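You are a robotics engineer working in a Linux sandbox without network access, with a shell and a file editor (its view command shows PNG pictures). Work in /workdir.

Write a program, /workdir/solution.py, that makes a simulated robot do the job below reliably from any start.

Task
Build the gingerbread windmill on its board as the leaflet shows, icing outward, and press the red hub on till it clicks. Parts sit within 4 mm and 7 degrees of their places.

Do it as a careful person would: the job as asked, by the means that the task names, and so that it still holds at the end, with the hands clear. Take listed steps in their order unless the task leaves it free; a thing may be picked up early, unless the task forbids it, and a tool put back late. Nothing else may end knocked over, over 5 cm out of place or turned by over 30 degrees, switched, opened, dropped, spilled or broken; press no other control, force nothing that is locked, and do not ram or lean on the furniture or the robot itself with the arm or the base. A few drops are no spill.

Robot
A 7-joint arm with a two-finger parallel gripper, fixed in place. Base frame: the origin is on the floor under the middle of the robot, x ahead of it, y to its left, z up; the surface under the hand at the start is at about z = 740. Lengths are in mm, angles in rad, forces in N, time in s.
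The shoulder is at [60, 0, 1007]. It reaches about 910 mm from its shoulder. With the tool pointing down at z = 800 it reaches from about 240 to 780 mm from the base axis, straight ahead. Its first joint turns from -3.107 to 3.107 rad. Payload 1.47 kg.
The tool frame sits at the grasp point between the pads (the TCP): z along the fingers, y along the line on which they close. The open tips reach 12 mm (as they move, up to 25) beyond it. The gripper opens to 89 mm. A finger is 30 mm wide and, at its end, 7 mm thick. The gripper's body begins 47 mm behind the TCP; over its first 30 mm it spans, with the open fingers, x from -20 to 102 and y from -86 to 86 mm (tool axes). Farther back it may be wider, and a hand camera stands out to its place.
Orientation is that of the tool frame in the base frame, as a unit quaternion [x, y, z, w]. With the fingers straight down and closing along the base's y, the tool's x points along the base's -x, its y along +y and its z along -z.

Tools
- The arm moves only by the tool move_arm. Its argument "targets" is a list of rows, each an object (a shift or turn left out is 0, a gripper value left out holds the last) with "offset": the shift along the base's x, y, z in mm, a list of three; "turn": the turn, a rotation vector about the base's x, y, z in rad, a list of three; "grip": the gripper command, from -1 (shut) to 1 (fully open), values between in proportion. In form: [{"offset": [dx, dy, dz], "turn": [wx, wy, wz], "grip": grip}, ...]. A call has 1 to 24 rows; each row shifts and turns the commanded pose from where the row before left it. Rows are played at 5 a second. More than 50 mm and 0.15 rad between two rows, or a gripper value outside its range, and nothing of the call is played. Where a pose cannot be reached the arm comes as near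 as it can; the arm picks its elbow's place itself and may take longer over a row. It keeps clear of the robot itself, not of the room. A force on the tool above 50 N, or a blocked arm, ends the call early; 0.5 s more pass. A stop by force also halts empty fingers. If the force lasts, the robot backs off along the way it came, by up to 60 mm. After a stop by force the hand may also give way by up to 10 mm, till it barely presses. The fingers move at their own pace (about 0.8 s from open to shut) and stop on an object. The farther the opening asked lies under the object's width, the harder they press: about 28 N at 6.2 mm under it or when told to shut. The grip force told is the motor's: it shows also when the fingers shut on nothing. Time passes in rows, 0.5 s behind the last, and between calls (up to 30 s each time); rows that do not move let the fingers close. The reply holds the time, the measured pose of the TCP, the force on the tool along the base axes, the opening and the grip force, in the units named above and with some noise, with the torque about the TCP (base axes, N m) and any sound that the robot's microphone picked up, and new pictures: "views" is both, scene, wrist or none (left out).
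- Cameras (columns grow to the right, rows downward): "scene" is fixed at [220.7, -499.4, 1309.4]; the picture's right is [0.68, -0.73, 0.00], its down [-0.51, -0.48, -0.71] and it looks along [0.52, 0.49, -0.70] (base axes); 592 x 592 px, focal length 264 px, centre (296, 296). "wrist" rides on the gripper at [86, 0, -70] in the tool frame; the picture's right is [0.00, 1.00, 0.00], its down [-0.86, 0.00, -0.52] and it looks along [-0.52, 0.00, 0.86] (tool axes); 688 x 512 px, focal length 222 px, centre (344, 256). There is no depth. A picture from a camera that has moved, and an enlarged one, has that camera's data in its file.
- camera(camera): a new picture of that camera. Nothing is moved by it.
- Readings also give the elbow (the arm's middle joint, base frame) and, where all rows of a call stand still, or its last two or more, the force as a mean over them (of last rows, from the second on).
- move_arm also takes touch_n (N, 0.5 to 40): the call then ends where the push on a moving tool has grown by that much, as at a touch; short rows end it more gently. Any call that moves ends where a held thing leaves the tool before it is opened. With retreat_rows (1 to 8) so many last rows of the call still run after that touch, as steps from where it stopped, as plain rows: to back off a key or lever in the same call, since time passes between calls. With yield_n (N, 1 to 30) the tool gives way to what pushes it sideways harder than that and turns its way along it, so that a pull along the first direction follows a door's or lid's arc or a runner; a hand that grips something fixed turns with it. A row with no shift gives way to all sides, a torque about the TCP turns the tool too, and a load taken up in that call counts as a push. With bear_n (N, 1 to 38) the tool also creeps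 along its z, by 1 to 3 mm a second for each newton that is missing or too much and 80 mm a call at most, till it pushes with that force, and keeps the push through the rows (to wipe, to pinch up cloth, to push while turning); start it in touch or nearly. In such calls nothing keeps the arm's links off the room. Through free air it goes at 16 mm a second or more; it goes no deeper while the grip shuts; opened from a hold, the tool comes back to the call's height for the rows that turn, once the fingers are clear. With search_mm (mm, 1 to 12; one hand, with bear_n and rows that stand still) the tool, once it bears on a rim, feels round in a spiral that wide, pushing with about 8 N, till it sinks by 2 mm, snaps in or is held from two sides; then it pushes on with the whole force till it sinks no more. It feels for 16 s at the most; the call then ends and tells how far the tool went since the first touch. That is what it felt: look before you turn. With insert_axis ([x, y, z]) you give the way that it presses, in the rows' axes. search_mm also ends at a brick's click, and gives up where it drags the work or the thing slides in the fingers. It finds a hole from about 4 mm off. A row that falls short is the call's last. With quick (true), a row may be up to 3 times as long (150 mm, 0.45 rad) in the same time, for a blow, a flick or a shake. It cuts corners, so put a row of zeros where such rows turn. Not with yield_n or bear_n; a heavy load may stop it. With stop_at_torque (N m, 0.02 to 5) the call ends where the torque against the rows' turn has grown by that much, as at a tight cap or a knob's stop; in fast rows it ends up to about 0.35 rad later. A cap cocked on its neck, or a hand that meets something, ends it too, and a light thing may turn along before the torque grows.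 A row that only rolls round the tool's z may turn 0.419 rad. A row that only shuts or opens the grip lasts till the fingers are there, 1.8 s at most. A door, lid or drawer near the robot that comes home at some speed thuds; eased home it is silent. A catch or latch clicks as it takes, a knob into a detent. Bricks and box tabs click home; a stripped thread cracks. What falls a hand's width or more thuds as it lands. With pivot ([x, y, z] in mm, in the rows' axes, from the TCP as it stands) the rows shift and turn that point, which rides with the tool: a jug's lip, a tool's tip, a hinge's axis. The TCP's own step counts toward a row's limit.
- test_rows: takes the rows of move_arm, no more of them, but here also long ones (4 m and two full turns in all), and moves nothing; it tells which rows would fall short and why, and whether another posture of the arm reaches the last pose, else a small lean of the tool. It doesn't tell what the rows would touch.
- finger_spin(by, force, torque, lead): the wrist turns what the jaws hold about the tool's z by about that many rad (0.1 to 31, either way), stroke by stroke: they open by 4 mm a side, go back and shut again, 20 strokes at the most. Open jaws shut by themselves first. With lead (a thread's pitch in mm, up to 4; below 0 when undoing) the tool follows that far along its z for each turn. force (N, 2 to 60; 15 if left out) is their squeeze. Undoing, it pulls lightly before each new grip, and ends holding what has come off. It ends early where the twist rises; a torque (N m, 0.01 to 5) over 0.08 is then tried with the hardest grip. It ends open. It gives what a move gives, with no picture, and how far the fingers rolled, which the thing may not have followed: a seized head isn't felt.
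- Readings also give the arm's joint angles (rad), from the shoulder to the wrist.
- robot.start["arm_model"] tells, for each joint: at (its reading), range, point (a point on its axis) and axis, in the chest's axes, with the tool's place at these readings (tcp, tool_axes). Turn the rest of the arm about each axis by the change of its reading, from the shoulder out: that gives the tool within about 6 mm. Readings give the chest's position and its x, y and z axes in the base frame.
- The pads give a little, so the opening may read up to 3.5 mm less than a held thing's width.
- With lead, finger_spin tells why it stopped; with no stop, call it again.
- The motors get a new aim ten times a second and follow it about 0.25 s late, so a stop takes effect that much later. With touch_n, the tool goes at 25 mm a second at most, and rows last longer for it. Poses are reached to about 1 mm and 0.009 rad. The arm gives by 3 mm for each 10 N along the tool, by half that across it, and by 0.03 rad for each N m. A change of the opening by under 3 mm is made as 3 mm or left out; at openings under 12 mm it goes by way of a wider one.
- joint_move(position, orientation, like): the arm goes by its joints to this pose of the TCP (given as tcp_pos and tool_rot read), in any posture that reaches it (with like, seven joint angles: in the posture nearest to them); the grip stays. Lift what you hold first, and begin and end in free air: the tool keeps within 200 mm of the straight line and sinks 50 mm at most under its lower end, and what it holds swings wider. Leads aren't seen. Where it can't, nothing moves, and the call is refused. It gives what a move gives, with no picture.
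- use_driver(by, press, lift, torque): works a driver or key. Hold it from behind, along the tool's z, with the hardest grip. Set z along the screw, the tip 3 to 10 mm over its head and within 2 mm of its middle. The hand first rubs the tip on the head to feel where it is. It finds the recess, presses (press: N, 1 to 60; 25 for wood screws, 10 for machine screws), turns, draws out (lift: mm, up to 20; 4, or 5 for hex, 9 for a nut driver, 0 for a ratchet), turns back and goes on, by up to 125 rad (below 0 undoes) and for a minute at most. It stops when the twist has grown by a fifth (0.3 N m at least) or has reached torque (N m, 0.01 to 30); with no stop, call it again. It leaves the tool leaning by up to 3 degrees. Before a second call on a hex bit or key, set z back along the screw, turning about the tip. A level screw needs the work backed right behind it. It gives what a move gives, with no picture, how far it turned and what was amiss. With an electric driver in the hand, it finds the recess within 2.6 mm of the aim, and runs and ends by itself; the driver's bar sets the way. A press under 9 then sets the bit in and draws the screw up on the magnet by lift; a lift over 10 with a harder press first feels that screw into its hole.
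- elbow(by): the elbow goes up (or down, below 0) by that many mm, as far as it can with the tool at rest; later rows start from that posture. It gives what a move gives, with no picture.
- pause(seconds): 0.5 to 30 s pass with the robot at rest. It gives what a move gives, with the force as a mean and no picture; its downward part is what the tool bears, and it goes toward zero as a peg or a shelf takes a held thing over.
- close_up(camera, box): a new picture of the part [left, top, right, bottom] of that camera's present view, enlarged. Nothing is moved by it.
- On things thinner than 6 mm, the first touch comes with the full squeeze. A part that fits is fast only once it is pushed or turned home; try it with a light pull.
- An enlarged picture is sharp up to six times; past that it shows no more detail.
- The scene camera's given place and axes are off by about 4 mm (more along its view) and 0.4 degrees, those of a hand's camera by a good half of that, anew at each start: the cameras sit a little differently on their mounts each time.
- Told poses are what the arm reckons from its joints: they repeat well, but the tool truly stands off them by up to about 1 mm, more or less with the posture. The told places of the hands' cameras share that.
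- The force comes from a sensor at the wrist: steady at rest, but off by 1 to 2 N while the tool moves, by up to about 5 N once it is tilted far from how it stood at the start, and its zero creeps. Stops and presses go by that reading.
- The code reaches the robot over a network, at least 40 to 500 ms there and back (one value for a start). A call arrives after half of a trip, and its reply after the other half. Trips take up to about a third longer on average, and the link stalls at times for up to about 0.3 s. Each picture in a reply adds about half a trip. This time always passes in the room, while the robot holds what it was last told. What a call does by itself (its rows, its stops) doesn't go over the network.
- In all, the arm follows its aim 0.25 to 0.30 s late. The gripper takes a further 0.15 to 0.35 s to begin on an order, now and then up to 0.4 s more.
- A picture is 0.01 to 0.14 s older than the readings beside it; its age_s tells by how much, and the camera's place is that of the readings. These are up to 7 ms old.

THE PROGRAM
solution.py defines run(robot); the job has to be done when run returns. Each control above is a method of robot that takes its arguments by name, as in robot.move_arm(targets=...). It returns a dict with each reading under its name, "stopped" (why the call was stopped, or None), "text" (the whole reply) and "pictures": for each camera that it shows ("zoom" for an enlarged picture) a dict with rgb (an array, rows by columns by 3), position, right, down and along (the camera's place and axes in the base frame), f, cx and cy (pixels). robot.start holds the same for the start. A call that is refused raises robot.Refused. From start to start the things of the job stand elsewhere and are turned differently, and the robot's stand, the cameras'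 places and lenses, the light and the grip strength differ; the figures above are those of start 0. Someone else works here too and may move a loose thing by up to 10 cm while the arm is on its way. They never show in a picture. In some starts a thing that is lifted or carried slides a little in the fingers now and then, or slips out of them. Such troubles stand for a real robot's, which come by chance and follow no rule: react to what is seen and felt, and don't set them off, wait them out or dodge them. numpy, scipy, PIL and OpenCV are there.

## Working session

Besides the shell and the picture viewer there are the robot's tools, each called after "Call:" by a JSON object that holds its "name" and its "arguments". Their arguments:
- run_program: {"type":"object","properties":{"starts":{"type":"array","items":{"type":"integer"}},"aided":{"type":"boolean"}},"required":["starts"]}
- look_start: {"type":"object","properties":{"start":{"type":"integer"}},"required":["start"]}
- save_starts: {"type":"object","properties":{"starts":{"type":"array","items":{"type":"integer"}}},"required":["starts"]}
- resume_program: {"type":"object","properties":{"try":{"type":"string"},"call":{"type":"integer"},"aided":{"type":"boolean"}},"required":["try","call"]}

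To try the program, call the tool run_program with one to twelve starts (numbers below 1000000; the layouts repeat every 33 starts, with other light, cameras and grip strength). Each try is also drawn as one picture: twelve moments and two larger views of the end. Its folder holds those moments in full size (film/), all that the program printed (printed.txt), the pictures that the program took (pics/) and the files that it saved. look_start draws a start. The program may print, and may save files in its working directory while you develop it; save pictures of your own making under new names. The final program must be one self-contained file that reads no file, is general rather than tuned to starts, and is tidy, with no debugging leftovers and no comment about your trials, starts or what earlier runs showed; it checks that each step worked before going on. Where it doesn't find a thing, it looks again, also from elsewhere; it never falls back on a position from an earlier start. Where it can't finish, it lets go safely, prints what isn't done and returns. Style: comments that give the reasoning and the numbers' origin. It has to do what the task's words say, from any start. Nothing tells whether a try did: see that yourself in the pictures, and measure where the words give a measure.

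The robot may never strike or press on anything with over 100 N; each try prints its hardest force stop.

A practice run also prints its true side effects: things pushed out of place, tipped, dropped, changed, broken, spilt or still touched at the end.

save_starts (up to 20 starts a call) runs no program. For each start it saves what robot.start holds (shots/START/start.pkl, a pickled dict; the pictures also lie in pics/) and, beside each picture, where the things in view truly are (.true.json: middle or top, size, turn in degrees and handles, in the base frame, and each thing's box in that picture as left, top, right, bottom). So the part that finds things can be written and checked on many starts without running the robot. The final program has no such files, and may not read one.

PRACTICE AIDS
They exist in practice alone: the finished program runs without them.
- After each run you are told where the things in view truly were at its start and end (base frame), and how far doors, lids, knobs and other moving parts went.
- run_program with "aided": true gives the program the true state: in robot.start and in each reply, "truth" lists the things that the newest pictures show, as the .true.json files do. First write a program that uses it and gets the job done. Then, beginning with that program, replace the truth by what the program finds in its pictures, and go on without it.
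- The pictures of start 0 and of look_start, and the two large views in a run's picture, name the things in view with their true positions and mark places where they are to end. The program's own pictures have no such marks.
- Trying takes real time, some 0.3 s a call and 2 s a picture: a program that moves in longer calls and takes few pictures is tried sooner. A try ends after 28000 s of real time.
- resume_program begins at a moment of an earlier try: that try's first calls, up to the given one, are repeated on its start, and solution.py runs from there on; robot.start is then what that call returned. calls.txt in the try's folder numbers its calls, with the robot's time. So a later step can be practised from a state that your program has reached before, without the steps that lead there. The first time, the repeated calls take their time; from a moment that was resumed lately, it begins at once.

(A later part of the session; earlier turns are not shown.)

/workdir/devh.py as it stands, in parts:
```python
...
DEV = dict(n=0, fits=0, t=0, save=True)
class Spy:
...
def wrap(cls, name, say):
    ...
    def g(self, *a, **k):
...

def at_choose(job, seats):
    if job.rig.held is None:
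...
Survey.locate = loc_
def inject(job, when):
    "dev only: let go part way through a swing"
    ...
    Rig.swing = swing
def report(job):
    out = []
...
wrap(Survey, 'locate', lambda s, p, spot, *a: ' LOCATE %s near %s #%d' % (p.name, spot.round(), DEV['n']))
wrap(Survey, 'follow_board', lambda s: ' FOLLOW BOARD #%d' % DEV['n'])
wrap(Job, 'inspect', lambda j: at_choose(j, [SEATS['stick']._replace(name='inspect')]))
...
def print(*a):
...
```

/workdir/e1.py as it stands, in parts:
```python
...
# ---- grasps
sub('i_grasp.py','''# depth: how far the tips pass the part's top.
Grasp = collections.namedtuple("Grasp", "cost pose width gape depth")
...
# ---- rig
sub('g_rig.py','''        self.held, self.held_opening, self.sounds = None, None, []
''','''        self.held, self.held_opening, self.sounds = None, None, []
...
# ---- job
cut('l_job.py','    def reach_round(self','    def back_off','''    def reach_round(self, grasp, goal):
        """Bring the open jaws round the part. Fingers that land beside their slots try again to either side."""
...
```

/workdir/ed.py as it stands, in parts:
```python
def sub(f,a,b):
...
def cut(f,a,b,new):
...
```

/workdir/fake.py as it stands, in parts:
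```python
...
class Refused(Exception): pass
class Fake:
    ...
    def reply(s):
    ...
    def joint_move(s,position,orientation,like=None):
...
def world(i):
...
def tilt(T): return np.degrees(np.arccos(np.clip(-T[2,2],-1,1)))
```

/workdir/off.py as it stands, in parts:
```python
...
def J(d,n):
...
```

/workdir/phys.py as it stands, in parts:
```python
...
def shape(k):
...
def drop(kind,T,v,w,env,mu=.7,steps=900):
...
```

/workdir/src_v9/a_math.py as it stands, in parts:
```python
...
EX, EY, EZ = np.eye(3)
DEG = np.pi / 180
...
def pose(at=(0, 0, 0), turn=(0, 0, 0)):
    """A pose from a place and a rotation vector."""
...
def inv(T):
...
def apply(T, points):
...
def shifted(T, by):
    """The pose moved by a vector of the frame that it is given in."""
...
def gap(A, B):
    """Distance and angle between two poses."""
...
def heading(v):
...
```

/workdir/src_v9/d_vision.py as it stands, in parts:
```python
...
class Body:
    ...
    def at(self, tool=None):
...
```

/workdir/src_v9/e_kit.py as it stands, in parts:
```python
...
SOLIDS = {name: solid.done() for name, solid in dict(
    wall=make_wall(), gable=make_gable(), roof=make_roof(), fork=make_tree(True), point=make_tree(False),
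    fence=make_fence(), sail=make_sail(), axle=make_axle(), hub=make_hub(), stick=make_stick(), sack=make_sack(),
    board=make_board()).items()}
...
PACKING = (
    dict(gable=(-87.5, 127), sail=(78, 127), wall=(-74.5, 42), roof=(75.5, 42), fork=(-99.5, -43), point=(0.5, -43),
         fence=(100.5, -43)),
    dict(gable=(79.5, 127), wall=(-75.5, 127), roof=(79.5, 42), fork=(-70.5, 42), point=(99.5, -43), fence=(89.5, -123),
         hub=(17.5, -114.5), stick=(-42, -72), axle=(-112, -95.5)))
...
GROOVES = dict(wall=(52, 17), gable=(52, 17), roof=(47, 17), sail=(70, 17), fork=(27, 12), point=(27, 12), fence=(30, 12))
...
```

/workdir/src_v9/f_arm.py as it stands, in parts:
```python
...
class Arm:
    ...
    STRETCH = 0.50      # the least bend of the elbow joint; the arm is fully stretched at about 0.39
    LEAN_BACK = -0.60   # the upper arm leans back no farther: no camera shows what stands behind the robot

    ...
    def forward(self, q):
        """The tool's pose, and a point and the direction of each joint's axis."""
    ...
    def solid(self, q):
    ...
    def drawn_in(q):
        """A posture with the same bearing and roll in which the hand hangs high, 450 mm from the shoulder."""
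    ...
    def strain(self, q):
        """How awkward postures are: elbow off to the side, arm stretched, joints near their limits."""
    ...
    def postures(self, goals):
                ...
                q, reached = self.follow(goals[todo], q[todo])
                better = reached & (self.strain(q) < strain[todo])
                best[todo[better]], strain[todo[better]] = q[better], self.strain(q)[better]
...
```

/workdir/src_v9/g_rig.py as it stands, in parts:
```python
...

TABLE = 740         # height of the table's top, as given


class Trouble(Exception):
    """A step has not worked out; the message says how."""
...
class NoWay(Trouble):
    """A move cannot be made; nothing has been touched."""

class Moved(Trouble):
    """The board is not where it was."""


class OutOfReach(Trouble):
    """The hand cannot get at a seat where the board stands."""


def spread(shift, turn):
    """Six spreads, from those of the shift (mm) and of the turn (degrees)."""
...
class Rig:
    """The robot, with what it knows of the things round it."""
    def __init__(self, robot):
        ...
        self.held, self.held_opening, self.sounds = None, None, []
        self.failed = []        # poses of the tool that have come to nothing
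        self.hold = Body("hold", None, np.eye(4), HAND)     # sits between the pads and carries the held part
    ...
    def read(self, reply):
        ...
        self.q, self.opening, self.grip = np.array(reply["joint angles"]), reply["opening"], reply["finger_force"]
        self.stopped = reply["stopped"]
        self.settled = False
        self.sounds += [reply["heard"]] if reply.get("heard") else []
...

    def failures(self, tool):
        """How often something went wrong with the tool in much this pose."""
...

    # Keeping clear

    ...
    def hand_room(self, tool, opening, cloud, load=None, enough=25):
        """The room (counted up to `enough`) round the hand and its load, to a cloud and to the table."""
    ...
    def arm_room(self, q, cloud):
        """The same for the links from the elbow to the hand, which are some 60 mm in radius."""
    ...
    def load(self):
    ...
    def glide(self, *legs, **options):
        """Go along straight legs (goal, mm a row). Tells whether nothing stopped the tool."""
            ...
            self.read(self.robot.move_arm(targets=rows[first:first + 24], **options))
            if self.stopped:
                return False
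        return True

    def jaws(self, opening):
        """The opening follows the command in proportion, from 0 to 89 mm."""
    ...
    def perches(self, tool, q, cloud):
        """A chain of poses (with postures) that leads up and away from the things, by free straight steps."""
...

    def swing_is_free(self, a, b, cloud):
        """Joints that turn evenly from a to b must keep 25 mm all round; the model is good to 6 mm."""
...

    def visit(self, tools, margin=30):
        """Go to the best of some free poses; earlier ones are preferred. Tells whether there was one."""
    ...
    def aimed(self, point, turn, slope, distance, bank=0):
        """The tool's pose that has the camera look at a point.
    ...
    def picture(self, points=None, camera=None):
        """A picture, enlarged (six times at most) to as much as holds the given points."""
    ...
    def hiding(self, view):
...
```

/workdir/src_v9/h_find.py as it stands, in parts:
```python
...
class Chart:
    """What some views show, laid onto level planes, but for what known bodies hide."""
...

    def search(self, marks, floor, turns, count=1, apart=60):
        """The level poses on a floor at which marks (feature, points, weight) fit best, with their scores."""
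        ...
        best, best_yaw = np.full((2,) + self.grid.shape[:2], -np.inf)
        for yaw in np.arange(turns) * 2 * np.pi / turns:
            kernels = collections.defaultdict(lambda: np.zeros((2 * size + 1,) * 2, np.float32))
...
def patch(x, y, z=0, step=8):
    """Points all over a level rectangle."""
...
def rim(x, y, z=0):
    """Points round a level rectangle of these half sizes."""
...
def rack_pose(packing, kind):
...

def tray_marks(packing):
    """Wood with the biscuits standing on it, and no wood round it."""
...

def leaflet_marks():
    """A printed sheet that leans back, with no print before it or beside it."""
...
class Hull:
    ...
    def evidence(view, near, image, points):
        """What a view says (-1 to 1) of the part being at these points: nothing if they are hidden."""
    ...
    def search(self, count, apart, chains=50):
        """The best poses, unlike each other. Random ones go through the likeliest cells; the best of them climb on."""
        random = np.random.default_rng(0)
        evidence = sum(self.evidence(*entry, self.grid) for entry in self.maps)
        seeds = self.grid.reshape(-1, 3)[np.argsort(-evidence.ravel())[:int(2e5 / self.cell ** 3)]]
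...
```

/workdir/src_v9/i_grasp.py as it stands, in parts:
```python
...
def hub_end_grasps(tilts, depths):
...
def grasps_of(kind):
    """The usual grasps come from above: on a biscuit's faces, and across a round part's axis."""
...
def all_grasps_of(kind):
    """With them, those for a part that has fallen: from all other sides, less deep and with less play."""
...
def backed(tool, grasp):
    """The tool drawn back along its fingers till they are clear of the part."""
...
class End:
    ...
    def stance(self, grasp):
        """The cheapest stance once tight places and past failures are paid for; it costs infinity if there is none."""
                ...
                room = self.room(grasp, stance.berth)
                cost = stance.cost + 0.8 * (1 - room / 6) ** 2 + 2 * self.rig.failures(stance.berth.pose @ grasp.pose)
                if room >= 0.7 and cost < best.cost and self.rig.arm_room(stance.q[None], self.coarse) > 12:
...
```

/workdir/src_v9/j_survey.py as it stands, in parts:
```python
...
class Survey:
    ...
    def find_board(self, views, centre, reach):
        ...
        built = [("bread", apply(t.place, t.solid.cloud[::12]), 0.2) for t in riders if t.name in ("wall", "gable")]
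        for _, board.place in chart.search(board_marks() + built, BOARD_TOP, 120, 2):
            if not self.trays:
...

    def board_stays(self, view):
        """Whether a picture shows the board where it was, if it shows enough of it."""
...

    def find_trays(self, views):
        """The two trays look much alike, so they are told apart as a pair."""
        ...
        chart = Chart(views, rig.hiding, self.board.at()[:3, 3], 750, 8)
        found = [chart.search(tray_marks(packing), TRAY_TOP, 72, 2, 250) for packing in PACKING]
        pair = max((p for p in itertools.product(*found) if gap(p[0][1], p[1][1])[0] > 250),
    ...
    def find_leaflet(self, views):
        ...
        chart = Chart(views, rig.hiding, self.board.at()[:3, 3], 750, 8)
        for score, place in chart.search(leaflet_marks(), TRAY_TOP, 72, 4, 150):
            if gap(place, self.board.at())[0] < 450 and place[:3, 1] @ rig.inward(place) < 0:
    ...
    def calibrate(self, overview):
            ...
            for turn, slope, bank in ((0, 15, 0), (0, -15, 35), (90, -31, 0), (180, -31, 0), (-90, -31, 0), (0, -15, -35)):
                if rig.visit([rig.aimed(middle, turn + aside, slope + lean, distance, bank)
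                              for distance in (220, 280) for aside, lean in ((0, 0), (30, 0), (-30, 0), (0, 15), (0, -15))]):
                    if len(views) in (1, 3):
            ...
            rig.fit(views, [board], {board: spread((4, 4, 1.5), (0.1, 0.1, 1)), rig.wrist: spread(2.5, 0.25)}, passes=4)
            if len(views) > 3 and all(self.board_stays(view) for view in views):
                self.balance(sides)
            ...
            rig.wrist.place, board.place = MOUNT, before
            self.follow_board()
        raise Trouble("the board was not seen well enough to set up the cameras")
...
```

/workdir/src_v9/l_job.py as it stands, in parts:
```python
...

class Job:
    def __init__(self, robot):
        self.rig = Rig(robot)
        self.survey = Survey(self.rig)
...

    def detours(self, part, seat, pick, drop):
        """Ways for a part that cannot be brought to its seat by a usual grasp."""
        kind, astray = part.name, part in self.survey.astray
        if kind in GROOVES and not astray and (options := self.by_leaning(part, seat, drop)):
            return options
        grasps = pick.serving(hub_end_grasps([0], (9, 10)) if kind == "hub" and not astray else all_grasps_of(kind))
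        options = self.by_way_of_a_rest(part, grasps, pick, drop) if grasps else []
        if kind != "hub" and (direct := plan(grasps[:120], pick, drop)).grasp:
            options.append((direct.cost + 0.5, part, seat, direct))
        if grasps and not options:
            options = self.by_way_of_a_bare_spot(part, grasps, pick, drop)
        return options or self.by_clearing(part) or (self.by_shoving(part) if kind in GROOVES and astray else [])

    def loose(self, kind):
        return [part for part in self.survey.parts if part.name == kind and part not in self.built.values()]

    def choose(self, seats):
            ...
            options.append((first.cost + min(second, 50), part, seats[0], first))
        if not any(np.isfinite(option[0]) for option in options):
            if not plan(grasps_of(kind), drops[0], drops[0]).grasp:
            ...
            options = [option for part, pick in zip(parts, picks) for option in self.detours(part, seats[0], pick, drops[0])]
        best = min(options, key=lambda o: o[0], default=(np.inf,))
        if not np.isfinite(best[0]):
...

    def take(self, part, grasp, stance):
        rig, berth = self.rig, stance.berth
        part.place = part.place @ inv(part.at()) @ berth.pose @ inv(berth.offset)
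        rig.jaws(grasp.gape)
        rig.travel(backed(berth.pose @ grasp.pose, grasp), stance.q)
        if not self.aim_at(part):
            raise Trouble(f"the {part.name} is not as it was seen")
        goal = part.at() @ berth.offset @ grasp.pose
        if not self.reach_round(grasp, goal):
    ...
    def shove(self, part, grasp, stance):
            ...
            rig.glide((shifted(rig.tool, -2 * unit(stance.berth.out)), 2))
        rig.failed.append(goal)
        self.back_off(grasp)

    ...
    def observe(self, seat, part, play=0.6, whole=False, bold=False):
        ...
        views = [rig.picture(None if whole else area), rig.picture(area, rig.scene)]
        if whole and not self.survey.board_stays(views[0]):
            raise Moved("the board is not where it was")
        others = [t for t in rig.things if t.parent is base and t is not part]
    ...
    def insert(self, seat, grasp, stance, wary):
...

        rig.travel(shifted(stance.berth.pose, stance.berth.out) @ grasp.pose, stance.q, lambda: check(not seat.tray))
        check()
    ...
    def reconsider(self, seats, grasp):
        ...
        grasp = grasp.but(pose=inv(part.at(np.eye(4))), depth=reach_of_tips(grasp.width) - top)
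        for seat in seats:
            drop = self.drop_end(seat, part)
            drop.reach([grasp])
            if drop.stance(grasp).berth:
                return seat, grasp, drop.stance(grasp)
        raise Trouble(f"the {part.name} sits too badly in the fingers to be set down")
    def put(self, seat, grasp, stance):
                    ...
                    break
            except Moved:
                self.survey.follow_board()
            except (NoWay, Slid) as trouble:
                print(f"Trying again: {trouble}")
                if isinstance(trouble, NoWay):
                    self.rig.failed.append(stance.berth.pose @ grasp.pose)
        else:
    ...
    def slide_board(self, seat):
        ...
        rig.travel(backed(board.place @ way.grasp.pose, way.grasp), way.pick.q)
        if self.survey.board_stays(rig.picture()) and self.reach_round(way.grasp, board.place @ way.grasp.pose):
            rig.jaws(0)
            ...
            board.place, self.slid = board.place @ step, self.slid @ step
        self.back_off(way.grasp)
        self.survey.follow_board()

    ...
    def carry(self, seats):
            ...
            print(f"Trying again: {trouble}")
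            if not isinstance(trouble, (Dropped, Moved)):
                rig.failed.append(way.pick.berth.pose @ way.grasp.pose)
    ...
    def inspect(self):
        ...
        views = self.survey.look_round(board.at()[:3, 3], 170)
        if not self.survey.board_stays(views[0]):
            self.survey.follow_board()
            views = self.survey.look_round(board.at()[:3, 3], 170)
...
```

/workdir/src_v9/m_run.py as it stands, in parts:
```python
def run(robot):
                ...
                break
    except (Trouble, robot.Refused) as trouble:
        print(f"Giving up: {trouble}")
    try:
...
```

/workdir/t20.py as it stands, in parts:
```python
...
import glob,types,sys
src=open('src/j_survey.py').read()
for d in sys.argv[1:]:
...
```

```bash
cd /workdir; sed -n '/^class Fit/,$p' src/d_vision.py
```

```text
class Fit:
    """Moves bodies till their edges lie on those in the pictures.

    `free` gives, for each body that may move, the spread (six numbers, in its own frame) of what
    is known about its pose. `seen` are the bodies whose edges count, `hiding(view)` all that may
    stand in the way. Afterwards `support[body]` is the share of a body's contour that was found,
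    `length[body]` how much of it was in sight, `cover[body]` the share of its area that has
    the right colour, and `spread[body]` the doubt that is left.
    """

    def __init__(self, views, seen, free, hiding, search=True, passes=3):
        self.views, self.seen, self.free, self.hiding = views, seen, list(free), hiding
        self.sigma = np.maximum(np.concatenate([free[body] for body in self.free]), 1e-5)
        self.prior = [body.place for body in self.free]
        self.cov = np.diag(self.sigma ** 2)
        self.support = {body: 0.0 for body in seen}
        self.length, self.cover = dict(self.support), dict(self.support)
        for number in range(passes):
            if not self.look(wide=number == 0):
                break
            self.settle(self.search() if search and number == 0 else np.zeros(len(self.sigma)))
        doubt = np.sqrt(np.diag(self.cov)).reshape(-1, 6)
        self.spread = dict(zip(self.free, doubt))

    def merit(self, body):
        """The length of contour that was found, less that which was not."""
        return (2 * self.support[body] - 1) * self.length[body]

    def shows(self, body):
        """Whether the body is there. Piping, blurred, takes the right colour from up to 70 % of an iced face."""
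        return self.support[body] > 0.45 and self.cover[body] > (0.25 if body.solid.decor.any() else 0.5)

    def look(self, wide):
        self.probes, right, area = [], 0, 0
        for view in self.views:
            near, owner, stuffs = view.render(self.seen + [b for b in self.hiding(view) if b not in self.seen])
            shown = (owner >= 0) & (owner < len(self.seen))
            right = right + np.bincount(owner[shown], likeness(view.rgb[shown], stuffs[shown]), len(self.seen))
            area = area + np.bincount(owner[shown], minlength=len(self.seen))
            for body in self.seen:
                probes = Probes(view, body, near)
                if len(probes.edge) >= 6:
                    probes.J = probes.jacobian(self.free)
                    doubt = np.sqrt(((probes.J * self.sigma) ** 2).sum(1))
                    probes.scan(3 * np.percentile(doubt, 75) if wide else 1.5 * view.f / np.median(probes.depth))
                    self.probes.append(probes)
        self.cover = dict(zip(self.seen, right / (area + 30)))
        return bool(self.probes)

    def search(self, draws=900):
        """Body after body: the best of many poses drawn from its prior, then again and again round the best."""
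        random, step = np.random.default_rng(0), np.zeros(len(self.sigma))
        for first in range(0, len(step), 6):
            own = np.s_[first:first + 6]
            sigma, moving = self.sigma[own], [p for p in self.probes if p.J[:, own].any()]
            # Edges that wait for no later body are the surest guide, if there are enough of them.
            probes = [p for p in moving if not p.J[:, first + 6:].any()]
            probes = probes if sum(p.span.sum() for p in probes) > 150 else moving
            if not probes or sigma.max() < 0.5:
                continue
            tries = random.normal(size=(draws, 6)) * sigma * np.linspace(0, 1.5, draws)[:, None]
            for narrow in (0.35, 0.2, 0.12, 0.06, 0.03):
                score = sum(p.score(p.J @ step + tries @ p.J[:, own].T, narrow * p.offsets[-1] / 3) for p in probes)
                # A step of one spread has to gain 2 mm of edge, and a 250th of all that is found.
                score -= (2 + 0.004 * score.max()) * np.sum((tries / sigma) ** 2, 1)
                best = tries[np.argsort(-score)[:30]]
                steps = random.normal(size=tries.shape) * sigma * narrow * random.uniform(0.2, 1.5, (draws, 1))
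                tries = np.vstack([best, (np.repeat(best, draws // 30, 0) + steps)[30:]])
            step[own] = tries[0]
        return step

    def settle(self, step):
        """Weighted least squares, with ever less patience for edges that lie off."""
        moved = np.concatenate([twist(inv(T) @ body.place) for T, body in zip(self.prior, self.free)])
        for patience in (2.5, 2.0, 1.6, 1.3, 1.0, 1.0):
            normal, right = np.diag(self.sigma ** -2.0), -moved / self.sigma ** 2
            for p in self.probes:
                # An edge is good to some 0.2 mm or half a pixel, and its errors persist over some 8 mm.
                error = np.hypot(0.2 * p.view.f / p.depth, 0.5 * p.step / 0.7)
                p.found, p.trust = p.match(p.J @ step, 1.3 * patience * error)
                weight = p.trust * p.span / 8 / error ** 2
                # Glare and rounded edges swell or shrink a whole contour by as much, so that tells nothing.
                swell = weight * p.contour
                pull = p.J.T * weight - np.outer(p.J.T @ swell, swell) / (swell.sum() + np.median(error) ** -2)
                normal += pull @ p.J
                right += pull @ p.found
            step = np.linalg.solve(normal, right)
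        self.cov = np.linalg.inv(normal)
        for body, d in zip(self.free, step.reshape(-1, 6)):
            body.place = body.place @ pose(d[:3], d[3:])
        for body in self.seen:
            own = [p for p in self.probes if p.body is body]
            self.length[body] = sum(p.span @ p.contour for p in own)
            found = sum((p.span * p.contour) @ np.minimum(p.trust / 0.3, 1) for p in own)
            self.support[body] = found / (self.length[body] + 1e-6)
```

```bash
cd /workdir; export OMP_NUM_THREADS=1; cat > e2.py <<'E'
from ed import *
# --- arm
sub('f_arm.py','''    LEAN_BACK = -0.60 ''','''    SWING = 1.2         # with the elbow farther round than this, the arm folds against the robot's body
    LEAN_BACK = -0.60 ''')
sub('f_arm.py','better = reached & (self.strain(q) < strain[todo])','better = reached & (np.abs(q[:, 2]) < self.SWING) & (self.strain(q) < strain[todo])')
# --- rig
sub('g_rig.py','''class Moved(Trouble):
    """The board is not where it was."""
''','''class Moved(Trouble):
    """The board or a tray is not where it was."""

    def __init__(self, base):
        super().__init__(f"the {base.name} is not where it was")
        self.base = base
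''')
sub('g_rig.py','''        self.stopped = reply["stopped"]
''','''        self.stopped, self.fell_short = reply["stopped"], any(key.startswith("out of reach") for key in reply)
''')
sub('g_rig.py','''        self.failed = []        # poses of the tool that have come to nothing''','''        self.failed = []        # poses of the tool that have come to nothing, with what it costs to try them again''')
cut('g_rig.py','    def failures(self','    # Keeping clear','''    def note(self, tool, trouble):
        """A mishap may have been chance; a move for which there is no way will fail again."""
        self.failed.append((tool, HOPELESS if isinstance(trouble, NoWay) else 2))

    def failures(self, tool):
        """The cost of all that went wrong with the tool in much this pose."""
        return sum(cost for T, cost in self.failed if np.all(np.less(gap(tool, T), (25, 20 * DEG))))

''')
sub('g_rig.py','''TABLE = 740         # height of the table's top, as given
''','''TABLE = 740         # height of the table's top, as given
HOPELESS = 20       # on the scale of costs on which a usual carry takes 0 to 3
''')
sub('g_rig.py','''            if self.stopped:
                return False
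        return True''','''            if self.stopped or self.fell_short:
                return False
        return True''')
cut('g_rig.py','    def swing_is_free','    def visit(','''    def swing_is_free(self, a, b, cloud, margin):
        """Whether joints that turn evenly from a to b keep a margin all round; the model is good to 6 mm."""
        q = np.linspace(a, b, 2 + int(np.abs(b - a).max() / 0.05))
        tools = self.arm.forward(q)[0]
        return all(self.hand_room(T, self.opening, cloud, self.load(), margin + 5) > margin
                   for T in tools[np.argsort(tools[:, 2, 3])]) and self.arm_room(q, cloud) > margin

    def travel(self, goal, q, look=None):
        """Go to a pose and posture: out of the near things in lines, over by the joints, in again in lines.

        `look` is called on the way in, two steps before the goal.
        """
        cloud = self.cloud()[::3]
        starts, ends = self.perches(self.tool, self.q, cloud), self.perches(goal, q, cloud)
        first = min(2, len(ends) - 1) if look else 0
        pairs = sorted(itertools.product(range(len(starts)), range(first, len(ends))), key=sum)
        for margin, detour, (i, j) in itertools.product((25, 15), (False, True), pairs):
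            a, b = starts[i][1], ends[j][1]
            stops = [a, self.arm.drawn_in(a), self.arm.drawn_in(b), b] if detour else [a, b]
            if all(self.swing_is_free(*leg, cloud, margin) for leg in zip(stops, stops[1:])):
                break
        else:
            raise NoWay("there is no free way for the arm")
        self.follow(starts[1:i + 1])
        for stop in stops[1:-1]:
            self.swing(self.arm.forward(stop[None])[0][0], stop, cloud)
        self.swing(*ends[j], cloud)
        self.follow(ends[first:j][::-1])
        if look:
            look()
        self.follow(ends[:first][::-1])

    def follow(self, perches):
        if not self.glide(*[(tool, 25) for tool, _ in perches]):
            raise Trouble(f"the arm was stopped ({self.stopped})") if self.stopped else NoWay("the arm fell short")

    def swing(self, goal, q, cloud, depth=0):
        """A move by the joints. One that is refused or strays far from the straight line is made in halves,
        and in the end by straight rows. In rows the arm picks its own posture, so the way is checked anew."""
        if not self.swing_is_free(self.q, q, cloud, 8):
            raise NoWay("the arm has taken a posture from which the way is not free")
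        tools = self.arm.forward(np.linspace(self.q, q, 9))[0][:, :3, 3]
        stray = np.linalg.norm(tools - np.linspace(tools[0], tools[-1], 9), axis=1).max()
        try:
            if stray > 160 or tools[:, 2].min() < min(tools[0, 2], tools[-1, 2]) - 35:
                raise self.robot.Refused("too wide a swing")
            self.read(self.robot.joint_move(position=goal[:3, 3].tolist(), like=q.tolist(),
                                            orientation=Rotation.from_matrix(goal[:3, :3]).as_quat().tolist()))
        except self.robot.Refused as refusal:
            if depth < 3:
                half = (self.q + q) / 2
                self.swing(self.arm.forward(half[None])[0][0], half, cloud, depth + 1)
                self.swing(goal, q, cloud, depth + 1)
            elif stray < 10:
                self.follow([(goal, q)])
            else:
                raise NoWay(f"the arm cannot make a move ({refusal})") from None
        if self.stopped:
            raise Trouble(f"the arm was stopped ({self.stopped})")

''')
sub('i_grasp.py',' + 2 * self.rig.failures(',' + self.rig.failures(')
# --- finding
sub('h_find.py','''    def search(self, marks, floor, turns, count=1, apart=60):''','''    def search(self, marks, floor, yaws, count=1, apart=60):''')
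sub('h_find.py','for yaw in np.arange(turns) * 2 * np.pi / turns:','for yaw in np.radians(yaws):')
sub('h_find.py','evidence = sum(self.evidence(*entry, self.grid) for entry in self.maps)','evidence = sum((self.evidence(*entry, self.grid) for entry in self.maps), np.zeros(self.grid.shape[:2]))')
cut('h_find.py','def tray_marks','def leaflet_marks','''def tray_marks(parts):
    """Wood with biscuits (kind, pose) standing on it, and no wood round it."""
    marks = [("wood", patch((-135, 135), (-146, 146), step=15), 1), ("wood", rim(160, 171), -1)]
    if biscuits := [apply(place, SOLIDS[kind].cloud[::12]) for kind, place in parts if kind in ("wall", "gable", "roof")]:
        biscuits = np.vstack(biscuits)
        biscuits = biscuits[biscuits[:, 2] < 80]
        marks += [("bread", biscuits, 1), ("bread", biscuits * (-1, -1, 1), -0.5)]
    return marks


''')
sub('j_survey.py','BOARD_TOP, 120, 2)','BOARD_TOP, range(0, 360, 3), 2)')
sub('j_survey.py','found = [chart.search(tray_marks(packing), TRAY_TOP, 72, 2, 250) for packing in PACKING]','''marks = [tray_marks([(kind, rack_pose(packing, kind)) for kind in packing]) for packing in PACKING]
        found = [chart.search(own, TRAY_TOP, range(0, 360, 5), 2, 250) for own in marks]''')
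sub('j_survey.py','TRAY_TOP, 72, 4, 150)','TRAY_TOP, range(0, 360, 5), 4, 150)')
cut('j_survey.py','    def board_stays','    def find_trays','''    def find_tray_again(self, tray, views):
        """An emptied tray looks much the same after a quarter turn, so it is taken to have turned by less than an eighth."""
        rig, riders = self.rig, self.riders(tray)
        chart = Chart(views, lambda view: [t for t in rig.hiding(view) if t not in riders], tray.place[:3, 3], 350, 6)
        yaws = heading(tray.place[:3, 0]) / DEG + np.arange(-42, 43, 3)
        for _, tray.place in chart.search(tray_marks([(t.name, t.place) for t in riders]), TRAY_TOP, yaws, 2):
            for doubt in (1, 0.4):
                fit = rig.fit(views, riders, {tray: doubt * spread((6, 6, 1), (0, 0, 2.5))})
            if fit.support[tray] > self.enough(tray):
                return True
        return False

    def enough(self, base):
        """The share of its contour by which the board or a tray is known; a tray's rails hardly show against it."""
        return 0.4 if base is self.board else 0.33

    def stays(self, base, view):
        """Whether a picture shows the board or a tray where it was, if it shows enough of it."""
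        before = base.place
        fit = self.rig.fit([view], self.riders(base), {base: spread((3, 3, 1), (0, 0, 1))})
        (shift, turn), base.place = gap(before, base.place), before
        return fit.length[base] < 300 or (fit.support[base] > self.enough(base) and shift < 5 and turn < 2 * DEG)

    def follow(self, base):
        """Find the board or a tray again, with all that stands on it; someone may have moved it by up to 100 mm."""
        before, views = base.place, self.look_round(base.place[:3, 3], 270)
        if not (self.find_board(views, before[:3, 3], 330) if base is self.board else self.find_tray_again(base, views)):
            base.place = before
            raise Trouble(f"the {base.name} was not found again")

''')
sub('j_survey.py','all(self.board_stays(view) for','all(self.stays(board, view) for')
sub('j_survey.py','            self.follow_board()','            self.follow(board)')
# --- job
sub('l_job.py','        rig.failed.append(goal)\n','        rig.note(goal, None)\n')
sub('l_job.py','''        if whole and not self.survey.board_stays(views[0]):
            raise Moved("the board is not where it was")''','''        if whole and not self.survey.stays(base, views[0]):
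            raise Moved(base)''')
sub('l_job.py','''            raise Moved("the board is not where it was")''','''            raise Moved(base)''')
sub('l_job.py','lambda: check(not seat.tray))','lambda: check(whole=True))')
sub('l_job.py','''            except Moved:
                self.survey.follow_board()
            except (NoWay, Slid) as trouble:
                print(f"Trying again: {trouble}")
                if isinstance(trouble, NoWay):
                    self.rig.failed.append(stance.berth.pose @ grasp.pose)''','''            except (Moved, NoWay, Slid) as trouble:
                print(f"Trying again: {trouble}")
                if isinstance(trouble, Moved):
                    self.survey.follow(trouble.base)
                if isinstance(trouble, NoWay):
                    self.rig.note(stance.berth.pose @ grasp.pose, trouble)''')
sub('l_job.py','''            except Moved:
                self.survey.follow_board()''','''            except Moved:
                self.survey.follow(self.board)''')
sub('l_job.py','if self.survey.board_stays(rig.picture())','if self.survey.stays(board, rig.picture())')
sub('l_job.py','''        self.back_off(way.grasp)
        self.survey.follow_board()''','''        self.back_off(way.grasp)
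        self.survey.follow(board)''')
sub('l_job.py','''        if not self.survey.board_stays(views[0]):
            self.survey.follow_board()''','''        if not self.survey.stays(board, views[0]):
            self.survey.follow(board)''')
cut('l_job.py','''            if not isinstance(trouble, (Dropped, Moved)):''','''        for seat in seats:
            if self.misfit''','''            guesses = [part.at(), rested] + ([self.seat_pose(seat)] if seat else [])
            if isinstance(trouble, Dropped):
                self.back_off(way.grasp)
                foot = apply(part.at(), part.solid.cloud)[:, 2].min()
                part.place = shifted(part.at(), EZ * min(BOARD_TOP - foot, 0))      # till it is found, it fell straight down
            else:
                rig.note(way.pick.berth.pose @ way.grasp.pose, trouble)
            if isinstance(trouble, Moved):
                self.survey.follow(trouble.base)
                guesses.insert(0, part.at())
            if not isinstance(trouble, NoWay):
                self.find_again(part, guesses)
''')
sub('l_job.py','''            if drop.stance(grasp).berth:
                return''','''            if drop.stance(grasp).cost < HOPELESS:
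                return''')
sub('l_job.py','''    def take(self, part, grasp, stance):
        rig, berth = self.rig, stance.berth
''','''    def take(self, part, grasp, stance):
        rig, berth = self.rig, stance.berth

        def look():
            if part.parent and not self.survey.stays(part.parent, rig.picture()):
                raise Moved(part.parent)

''')
sub('l_job.py','''        rig.travel(backed(berth.pose @ grasp.pose, grasp), stance.q)
''','''        rig.travel(backed(berth.pose @ grasp.pose, grasp), stance.q, look)
''')
cut('l_job.py','    def detours(','    def loose(','''    def detours(self, part, seat, pick, drop):
        """Ways for a part that cannot be brought to its seat by a usual grasp."""
        kind, astray = part.name, part in self.survey.astray
        options = self.by_leaning(part, seat, drop) if kind in GROOVES and not astray else []
        if cheap(options, 5):
            return options
        grasps = pick.serving(hub_end_grasps([0], (9, 10)) if kind == "hub" and not astray else all_grasps_of(kind))
        options += self.by_way_of_a_rest(part, grasps, pick, drop) if grasps else []
        if kind != "hub" and (direct := plan(grasps[:120], pick, drop)).grasp:
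            options.append((direct.cost + 0.5, part, seat, direct))
        if grasps and not cheap(options, 2 * HOPELESS):
            options += self.by_way_of_a_bare_spot(part, grasps, pick, drop)
        return options or self.by_clearing(part) or (self.by_shoving(part) if kind in GROOVES and astray else [])

''')
cut('l_job.py','''        if not any(np.isfinite(option[0]) for option in options):''','''        best = min(options''','''        if not cheap([(first.cost,) for *_, first in options], 5):
            if plan(grasps_of(kind), drops[0], drops[0]).cost > 2 * HOPELESS:
                raise OutOfReach(seats[0])
            options = [(first.cost, part, seat, first) for _, part, seat, first in options]
            options += [option for part, pick in zip(parts, picks) for option in self.detours(part, seats[0], pick, drops[0])]
''')
sub('l_job.py','''

class Job:''','''

def cheap(options, limit):
    """Whether one of the options (cost, part, seat, plan) costs less than a limit."""
    return any(option[0] < limit for option in options)


class Job:''')
sub('m_run.py','''    except (Trouble, robot.Refused) as trouble:
        print(f"Giving up''','''    except Exception as trouble:        # whatever it is, the hand has to let go and get clear
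        print(f"Giving up''')
sub('devh.py',"wrap(Survey, 'follow_board', lambda s: ' FOLLOW BOARD #%d' % DEV['n'])","wrap(Survey, 'follow', lambda s, b: ' FOLLOW %s #%d' % (b.name, DEV['n']))")
cut('devh.py','def inject(job','def report','')
sub('devh.py',"def at_choose","""_build = Job.build
def build_(j):
    try: _build(j)
    except Trouble: raise
    except Exception:
        print('\\n'.join(l for l in traceback.format_exc().split('\\n') if '~~' not in l and '^^' not in l)[-900:]); raise
Job.build = build_
def at_choose""")
E
python3 e2.py; sed -n '/    def choose/,/# Taking a part/p' src/l_job.py; cat lib.py t9.py | head -70
```

```text
    def choose(self, seats):
        """The farther seat comes first, since the hand leans in from the robot's side; with it the part that
        leaves an easy second one. A part that lies amiss on the board goes before all, to its nearest seat."""
        seats = sorted(seats, key=lambda seat: -gap(self.seat_pose(seat), pose(self.rig.arm.shoulder))[0])
        kind = seats[0].kind
        parts = self.loose(kind)
        if amiss := [part for part in parts if part.parent is self.board][:1]:
            parts, seats = amiss, [min(seats, key=lambda seat: gap(self.seat_pose(seat), amiss[0].at())[0])]
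        picks, drops = [self.pick_end(part) for part in parts], [self.drop_end(seat, *amiss) for seat in seats]
        options = []
        for k, part in enumerate(parts):
            if kind == "hub" and abs(part.at()[2, 3] - TRAY_TOP - RESTING["hub"][0]) < 2:
                continue        # the posts of its cradle leave only its two ends to the fingers
            first = plan(grasps_of(kind), picks[k], drops[0])
            second = plan(grasps_of(kind), picks[1 - k], drops[1]).cost if len(parts) == len(seats) == 2 else 0
            options.append((first.cost + min(second, 50), part, seats[0], first))
        if not cheap([(first.cost,) for *_, first in options], 5):
            if plan(grasps_of(kind), drops[0], drops[0]).cost > 2 * HOPELESS:
                raise OutOfReach(seats[0])
            options = [(first.cost, part, seat, first) for _, part, seat, first in options]
            options += [option for part, pick in zip(parts, picks) for option in self.detours(part, seats[0], pick, drops[0])]
        best = min(options, key=lambda o: o[0], default=(np.inf,))
        if not np.isfinite(best[0]):
            raise Trouble(f"the arm has no way to bring the {seats[0].name} to its place")
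        return best[1:]

    # Taking a part
import glob,pickle,time,os
for _f in sorted(glob.glob('/workdir/src/[a-w]_*.py')): exec(compile(open(_f).read(),_f,'exec'))
np.set_printoptions(precision=2,suppress=True,linewidth=170)
from tl import truth,start
from vis import mont
def true_layout(i):
    T=truth(i); g=lambda n:[t for t in T if n in t['name']]
    b=g('windmill board')[0]; B=pose((*b['centre'][:2],754),EZ*b['yaw']*DEG)
    gs=sorted(g('gable'),key=lambda t:-heading(t['centre']))
    trays=[pose((*t['centre'][:2],748),EZ*t['yaw']*DEG)@pose((-PACKING[k]['gable'][0],-PACKING[k]['gable'][1],0)) for k,t in enumerate(gs)]
    return B,trays,g('sack')
# plan-only check: python3 t9.py [-pMM] [-v] layouts
from fake import *
V='-v' in sys.argv; pull=[float(a[2:]) for a in sys.argv if a.startswith('-p')]
for i in (int(a) for a in sys.argv[1:] if a[0]!='-'):
    job=world(i); rig=job.rig; t0=time.time(); out=[]
    if pull: job.board.place=shifted(job.board.place,-pull[0]*unit((job.board.place[:3,3]-rig.arm.shoulder)*(1,1,0)))
    for step in STEPS:
        while seats:=[s for s in step if s.name not in job.built]:
            t=time.time()
            try:
                part,seat,w=job.choose(seats)
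                if V: print(i,'%-12s cost %.2f (g %.2f p %.2f d %.2f) at'%(seat.name,w.cost,w.grasp.cost,w.pick.cost,w.drop.cost),w.grasp.pose[:3,3],'depth %.0f tilt %.0f %.0f'%(w.grasp.depth,tilt(w.pick.berth.pose@w.grasp.pose),tilt(w.drop.berth.pose@w.grasp.pose)),'%.1fs'%(time.time()-t))
                if w.cost>2.2 or (seat.tray and seat.kind!='hub'): out.append('%s %s %.1f'%(seat.kind,seat.name[:4],w.cost))
            except OutOfReach as e:
                p=job.better_place(e.args[0]); st=inv(job.board.place)@p; job.slid=job.slid@st; job.board.place=p; out.append('SLIDE for %s %s'%(e.args[0].name,twist(st)[[0,1,5]])); continue
            except Trouble as e:
                seat=max(seats,key=lambda s:gap(job.seat_pose(s),pose(rig.arm.shoulder))[0]); part=[p for p in job.survey.parts if p.name==seat.kind and p not in job.built.values()][0]
                out.append('!! %s'%seat.name)
            part.place,part.parent=seat.pose,seat.tray or job.board
            if not seat.tray: job.built[seat.name]=part
    print(i,'%.0fs'%(time.time()-t0),'; '.join(out),flush=True)
```

```bash
cd /workdir; export OMP_NUM_THREADS=1; python3 - <<'E'
from ed import *
sub('l_job.py','if not cheap([(first.cost,) for *_, first in options], 5):','if not any(first.cost < 5 for *_, first in options):')
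sub('g_rig.py','def note(self, tool, trouble):','def note(self, tool, trouble=None):')
sub('l_job.py','rig.note(goal, None)','rig.note(goal)')
E
cat > t36.py <<'E'
from fake import *
for i in map(int,sys.argv[1:]):
    job=world(i); rig=job.rig; sv=job.survey; middle=sv.board.at()[:3,3]; out=[]; rig.jaws(89); t=time.time()
    rig.glide((shifted(rig.tool, EZ * max(1, TABLE + 370 - rig.tool[2, 3])), 45))
    rig.picture=lambda *a,**k: None
    n=[len(sv.sweep(*s)) for s in SWEEPS]
    for turn, slope, bank in ((0, 15, 0), (0, -15, 35), (90, -31, 0), (180, -31, 0), (-90, -31, 0), (0, -15, -35)):
        ok=rig.visit([rig.aimed(middle, turn + aside, slope + lean, distance, bank) for distance in (220, 280) for aside, lean in ((0, 0), (30, 0), (-30, 0), (0, 15), (0, -15))])
        out.append('%.1f'%rig.arm.strain(rig.q[None])[0] if ok else '--')
    lr=[len(sv.look_round(b.at()[:3,3],270))-1 for b in [sv.board]+sv.trays]
    print(i,'r %.0f'%np.linalg.norm(middle[:2]),n,' '.join(out),lr,'%.0fs'%(time.time()-t),flush=True)
E
(python3 t36.py $(seq 0 16) > a.txt 2>&1 &  python3 t36.py $(seq 17 32) > b.txt 2>&1; wait); cat a.txt b.txt
```

```text
0 r 457 [3, 4, 3] 1.6 0.0 0.0 0.1 0.0 0.1 [3, 3, 3] 3s
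1 r 516 [3, 4, 3] 0.4 0.0 0.0 0.1 0.0 0.0 [3, 3, 3] 2s
2 r 660 [3, 4, 3] 0.0 0.1 0.0 0.1 0.0 0.1 [3, 3, 3] 3s
3 r 575 [3, 4, 3] 0.0 0.0 0.0 0.1 0.0 0.1 [3, 3, 3] 2s
4 r 554 [3, 4, 3] 0.1 0.0 0.0 0.1 0.0 0.0 [3, 3, 3] 2s
5 r 526 [3, 4, 3] 0.4 0.0 0.0 0.1 0.0 0.0 [3, 3, 3] 2s
6 r 452 [3, 4, 3] 1.7 0.0 0.0 0.1 0.0 0.1 [3, 3, 3] 2s
7 r 517 [3, 4, 3] 0.5 0.0 0.0 0.1 0.0 0.0 [3, 3, 3] 2s
8 r 503 [3, 4, 3] 0.5 0.0 0.0 0.1 0.0 0.0 [3, 3, 3] 2s
9 r 560 [3, 4, 3] 0.0 0.0 0.0 0.1 0.0 0.0 [3, 3, 3] 2s
10 r 392 [3, 4, 3] -- 0.0 0.1 0.4 0.0 0.0 [3, 3, 3] 2s
11 r 490 [3, 4, 3] 0.9 0.0 0.0 0.1 0.0 0.0 [3, 3, 3] 2s
12 r 455 [3, 4, 3] 1.6 0.0 0.0 0.1 0.0 0.0 [3, 3, 3] 2s
13 r 533 [3, 4, 3] 0.4 0.0 0.0 0.1 0.0 0.0 [3, 3, 3] 2s
14 r 538 [3, 4, 3] 0.3 0.0 0.0 0.1 0.0 0.0 [3, 3, 3] 3s
15 r 484 [3, 4, 3] 1.0 0.0 0.0 0.1 0.0 0.0 [3, 3, 3] 3s
16 r 587 [3, 4, 3] 0.0 0.1 0.0 0.1 0.0 0.1 [3, 3, 3] 2s
17 r 387 [3, 4, 3] -- 0.0 0.0 0.4 0.0 0.0 [3, 3, 3] 3s
18 r 503 [3, 4, 3] 0.7 0.0 0.0 0.1 0.0 0.0 [3, 3, 3] 2s
19 r 524 [3, 4, 3] 0.4 0.0 0.0 0.1 0.0 0.0 [3, 3, 3] 3s
20 r 535 [3, 4, 3] 0.4 0.0 0.0 0.1 0.0 0.2 [3, 3, 3] 3s
21 r 443 [3, 4, 3] 2.0 0.0 0.0 0.1 0.0 0.1 [3, 3, 3] 2s
22 r 564 [3, 4, 3] 0.0 0.0 0.0 0.1 0.0 0.0 [3, 3, 3] 2s
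23 r 498 [3, 4, 3] 0.7 0.0 0.0 0.1 0.0 0.0 [3, 3, 3] 2s
24 r 506 [3, 4, 3] 0.6 0.0 0.0 0.1 0.0 0.0 [3, 3, 3] 2s
25 r 725 [3, 4, 3] 0.0 0.1 0.0 0.1 0.0 0.1 [3, 3, 3] 3s
26 r 554 [3, 4, 3] 0.1 0.0 0.0 0.1 0.0 0.0 [3, 3, 3] 2s
27 r 574 [3, 4, 3] 0.0 0.0 0.0 0.1 0.0 0.0 [3, 3, 3] 2s
28 r 477 [3, 4, 3] 1.1 0.0 0.0 0.1 0.0 0.1 [3, 3, 3] 2s
29 r 475 [3, 4, 3] 1.1 0.1 0.0 0.1 0.0 0.1 [3, 3, 3] 2s
30 r 586 [3, 4, 3] 0.0 0.0 0.0 0.1 0.0 0.1 [3, 3, 3] 2s
31 r 441 [3, 4, 3] 2.0 0.0 0.0 0.1 0.0 0.1 [3, 3, 3] 3s
32 r 606 [3, 4, 3] 0.2 0.1 0.0 0.1 0.0 0.1 [3, 3, 3] 3s
```

```bash
cd /workdir; export OMP_NUM_THREADS=1; python3 - <<'E'
from ed import *
sub('j_survey.py','''                if rig.visit([rig.aimed(middle, turn + aside, slope + lean, distance, bank)
                              for distance in (220, 280) for aside, lean in ((0, 0), (30, 0), (-30, 0), (0, 15), (0, -15))]):''','''                if rig.visit([rig.aimed(middle, turn + aside, slope + lean, distance, bank) for distance in (220, 280)
                              for aside, lean in ((0, 0), (30, 0), (-30, 0), (0, 15), (0, -15), (0, -30))]):''')
E
cat > t37.py <<'E'
# whole job with real travel on the kinematic stand-in (no pictures): which moves have no way?
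from off import *
def sim(job,steps=STEPS,V=False):
    rig=job.rig; out=[]
    for step in steps:
        n=0
        while (seats:=[s for s in step if s.name not in job.built]) and n<10:
            n+=1
            try: part,seat,w=job.choose(seats)
            except OutOfReach as e:
                p=job.better_place(e.args[0]); st=inv(job.board.place)@p; job.slid=job.slid@st; job.board.place=p; out.append('SLIDE %s'%e.args[0].name); continue
            except Trouble as e: out.append('!! %s'%e); return out
            if V: print(part.name,seat.name,'%.1f'%w.cost,'tilt %.0f %.0f'%(tilt(w.pick.berth.pose@w.grasp.pose),tilt(w.drop.berth.pose@w.grasp.pose)))
            keep=part.place,part.parent; g=w.grasp; T=w.pick.berth.pose@g.pose
            try:
                rig.robot.width=0; rig.jaws(g.gape); rig.travel(backed(T,g),w.pick.q,lambda:None); rig.glide((T,25)); rig.robot.width=g.width+1; rig.jaws(0)
                rig.hold.place=np.eye(4); part.place,part.parent=inv(g.pose),rig.hold; rig.held,rig.held_opening=part,rig.opening
                rig.glide((shifted(T,w.pick.berth.out),25)); T=w.drop.berth.pose@g.pose
                rig.travel(shifted(T,w.drop.berth.out),w.drop.q,lambda:None); rig.glide((T,25)); job.back_off(g)
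                part.place,part.parent=seat.pose,seat.tray or job.board
                if not seat.tray: job.built[seat.name]=part
                elif seat.kind!='hub': out.append('%s via rest'%seat.kind)
                job.survey.astray.discard(part)
                if w.cost>2.2: out.append('%s %.1f'%(seat.name,w.cost))
            except NoWay as e:
                out.append('NOWAY %s %s'%(seat.name,'put' if rig.held else 'take')); rig.note(T,e)
                if rig.held: rig.glide((w.pick.berth.pose@g.pose,25)); job.back_off(g)
                part.place,part.parent=keep
    return out
if __name__=='__main__':
    for i in sys.argv[1:]:
        t=time.time()
        if ':' in i: d,n=i.split(':'); print(sim(J(d,int(n)),STEPS[:1],True))
        else:
            job=world(int(i)); job.rig.glide((shifted(job.rig.tool,EZ*max(1,TABLE+370-job.rig.tool[2,3])),45)); print(i,'; '.join(sim(job)),'%.0fs'%(time.time()-t),flush=True)
E
python3 t37.py 046_start0:255; (timeout 520 python3 t37.py $(seq 0 16) > a.txt 2>&1 &  timeout 520 python3 t37.py $(seq 17 32) > b.txt 2>&1; wait); cat a.txt b.txt | uniq
```

```text
wall left wall 3.6 tilt 60 30
wall left wall 3.9 tilt 45 45
['NOWAY left wall put', 'left wall 3.9']
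0 axle 3.4 18s
1  19s
2 SLIDE right point 46s
3  22s
4  22s
5  22s
6 right sack 2.3; left sack 2.4 26s
7  21s
8  27s
9 sack via rest 34s
10 left sack 2.3; right sack 2.8 31s
11  17s
12  24s
13  18s
14  23s
15 NOWAY left fork put; left fork 2.6 29s
16  20s
17 NOWAY axle put; NOWAY axle put; NOWAY axle put; NOWAY axle put; axle via rest; left sack 3.1 57s
18  27s
19  26s
20 right sack 2.8 20s
21 right sack 2.7 27s
22 sack via rest; bare spot 2.8 29s
23  26s
24  23s
25 SLIDE back gable; back gable 2.5 47s
26  16s
27  24s
28  25s
29  21s
30 front gable 2.8 29s
31  18s
32 back gable 2.8; right fence 2.4 31s
```

```bash
cd /workdir; export OMP_NUM_THREADS=1; cat > t38.py <<'E'
from t37 import *
tr=Rig.travel
def travel(s,goal,q,look=None):
    try: tr(s,goal,q,look)
    except NoWay as e:
        cloud=s.cloud()[::3]; ends=s.perches(goal,q,cloud); starts=s.perches(s.tool,s.q,cloud)
        print(e,'starts',len(starts),'ends',len(ends),'tilt %.0f'%tilt(goal))
        for T,p in ends: print('  ',T[:3,3].round(),p,'room %.0f arm %.0f'%(s.hand_room(T,s.opening,cloud,s.load(),60),s.arm_room(p[None],cloud)))
        raise
Rig.travel=travel
for i in (15,17):
    job=world(i); job.rig.glide((shifted(job.rig.tool,EZ*max(1,TABLE+370-job.rig.tool[2,3])),45)); print(sim(job,STEPS[:8] if i==15 else STEPS[:3]))
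print(sim(J('046_start0',255),STEPS[:1]))
E
python3 t38.py | uniq
```

```text
there is no free way for the arm starts 8 ends 2 tilt 15
   [375.  42. 847.] [ 0.5  -0.42 -0.49  2.96 -0.58  0.35  0.52] room 8 arm 249
   [371.  74. 879.] [ 0.54 -0.6  -0.34  2.9  -0.44  0.59  0.54] room 12 arm 300
['NOWAY left fork put', 'left fork 2.6']
there is no free way for the arm starts 8 ends 1 tilt 20
   [253. -70. 893.] [-0.16 -0.2  -0.01  2.45 -0.08  1.24 -0.18] room 5 arm 323
there is no free way for the arm starts 8 ends 1 tilt 20
   [253. -70. 893.] [-0.62 -0.22  0.44  2.45  0.01  1.23  2.88] room 8 arm 323
there is no free way for the arm starts 8 ends 1 tilt 20
   [253. -70. 893.] [-0.16 -0.2  -0.01  2.45 -0.08  1.24 -0.18] room 5 arm 323
there is no free way for the arm starts 8 ends 1 tilt 20
   [253. -70. 893.] [-0.62 -0.22  0.44  2.45  0.01  1.23  2.88] room 8 arm 323
['NOWAY axle put', 'NOWAY axle put', 'NOWAY axle put', 'NOWAY axle put', 'axle via rest']
there is no free way for the arm starts 8 ends 1 tilt 30
   [364.   9. 840.] [ 0.19 -0.33 -0.53  2.92 -2.07 -0.03 -1.44] room 8 arm 234
['NOWAY left wall put', 'left wall 3.9']
```

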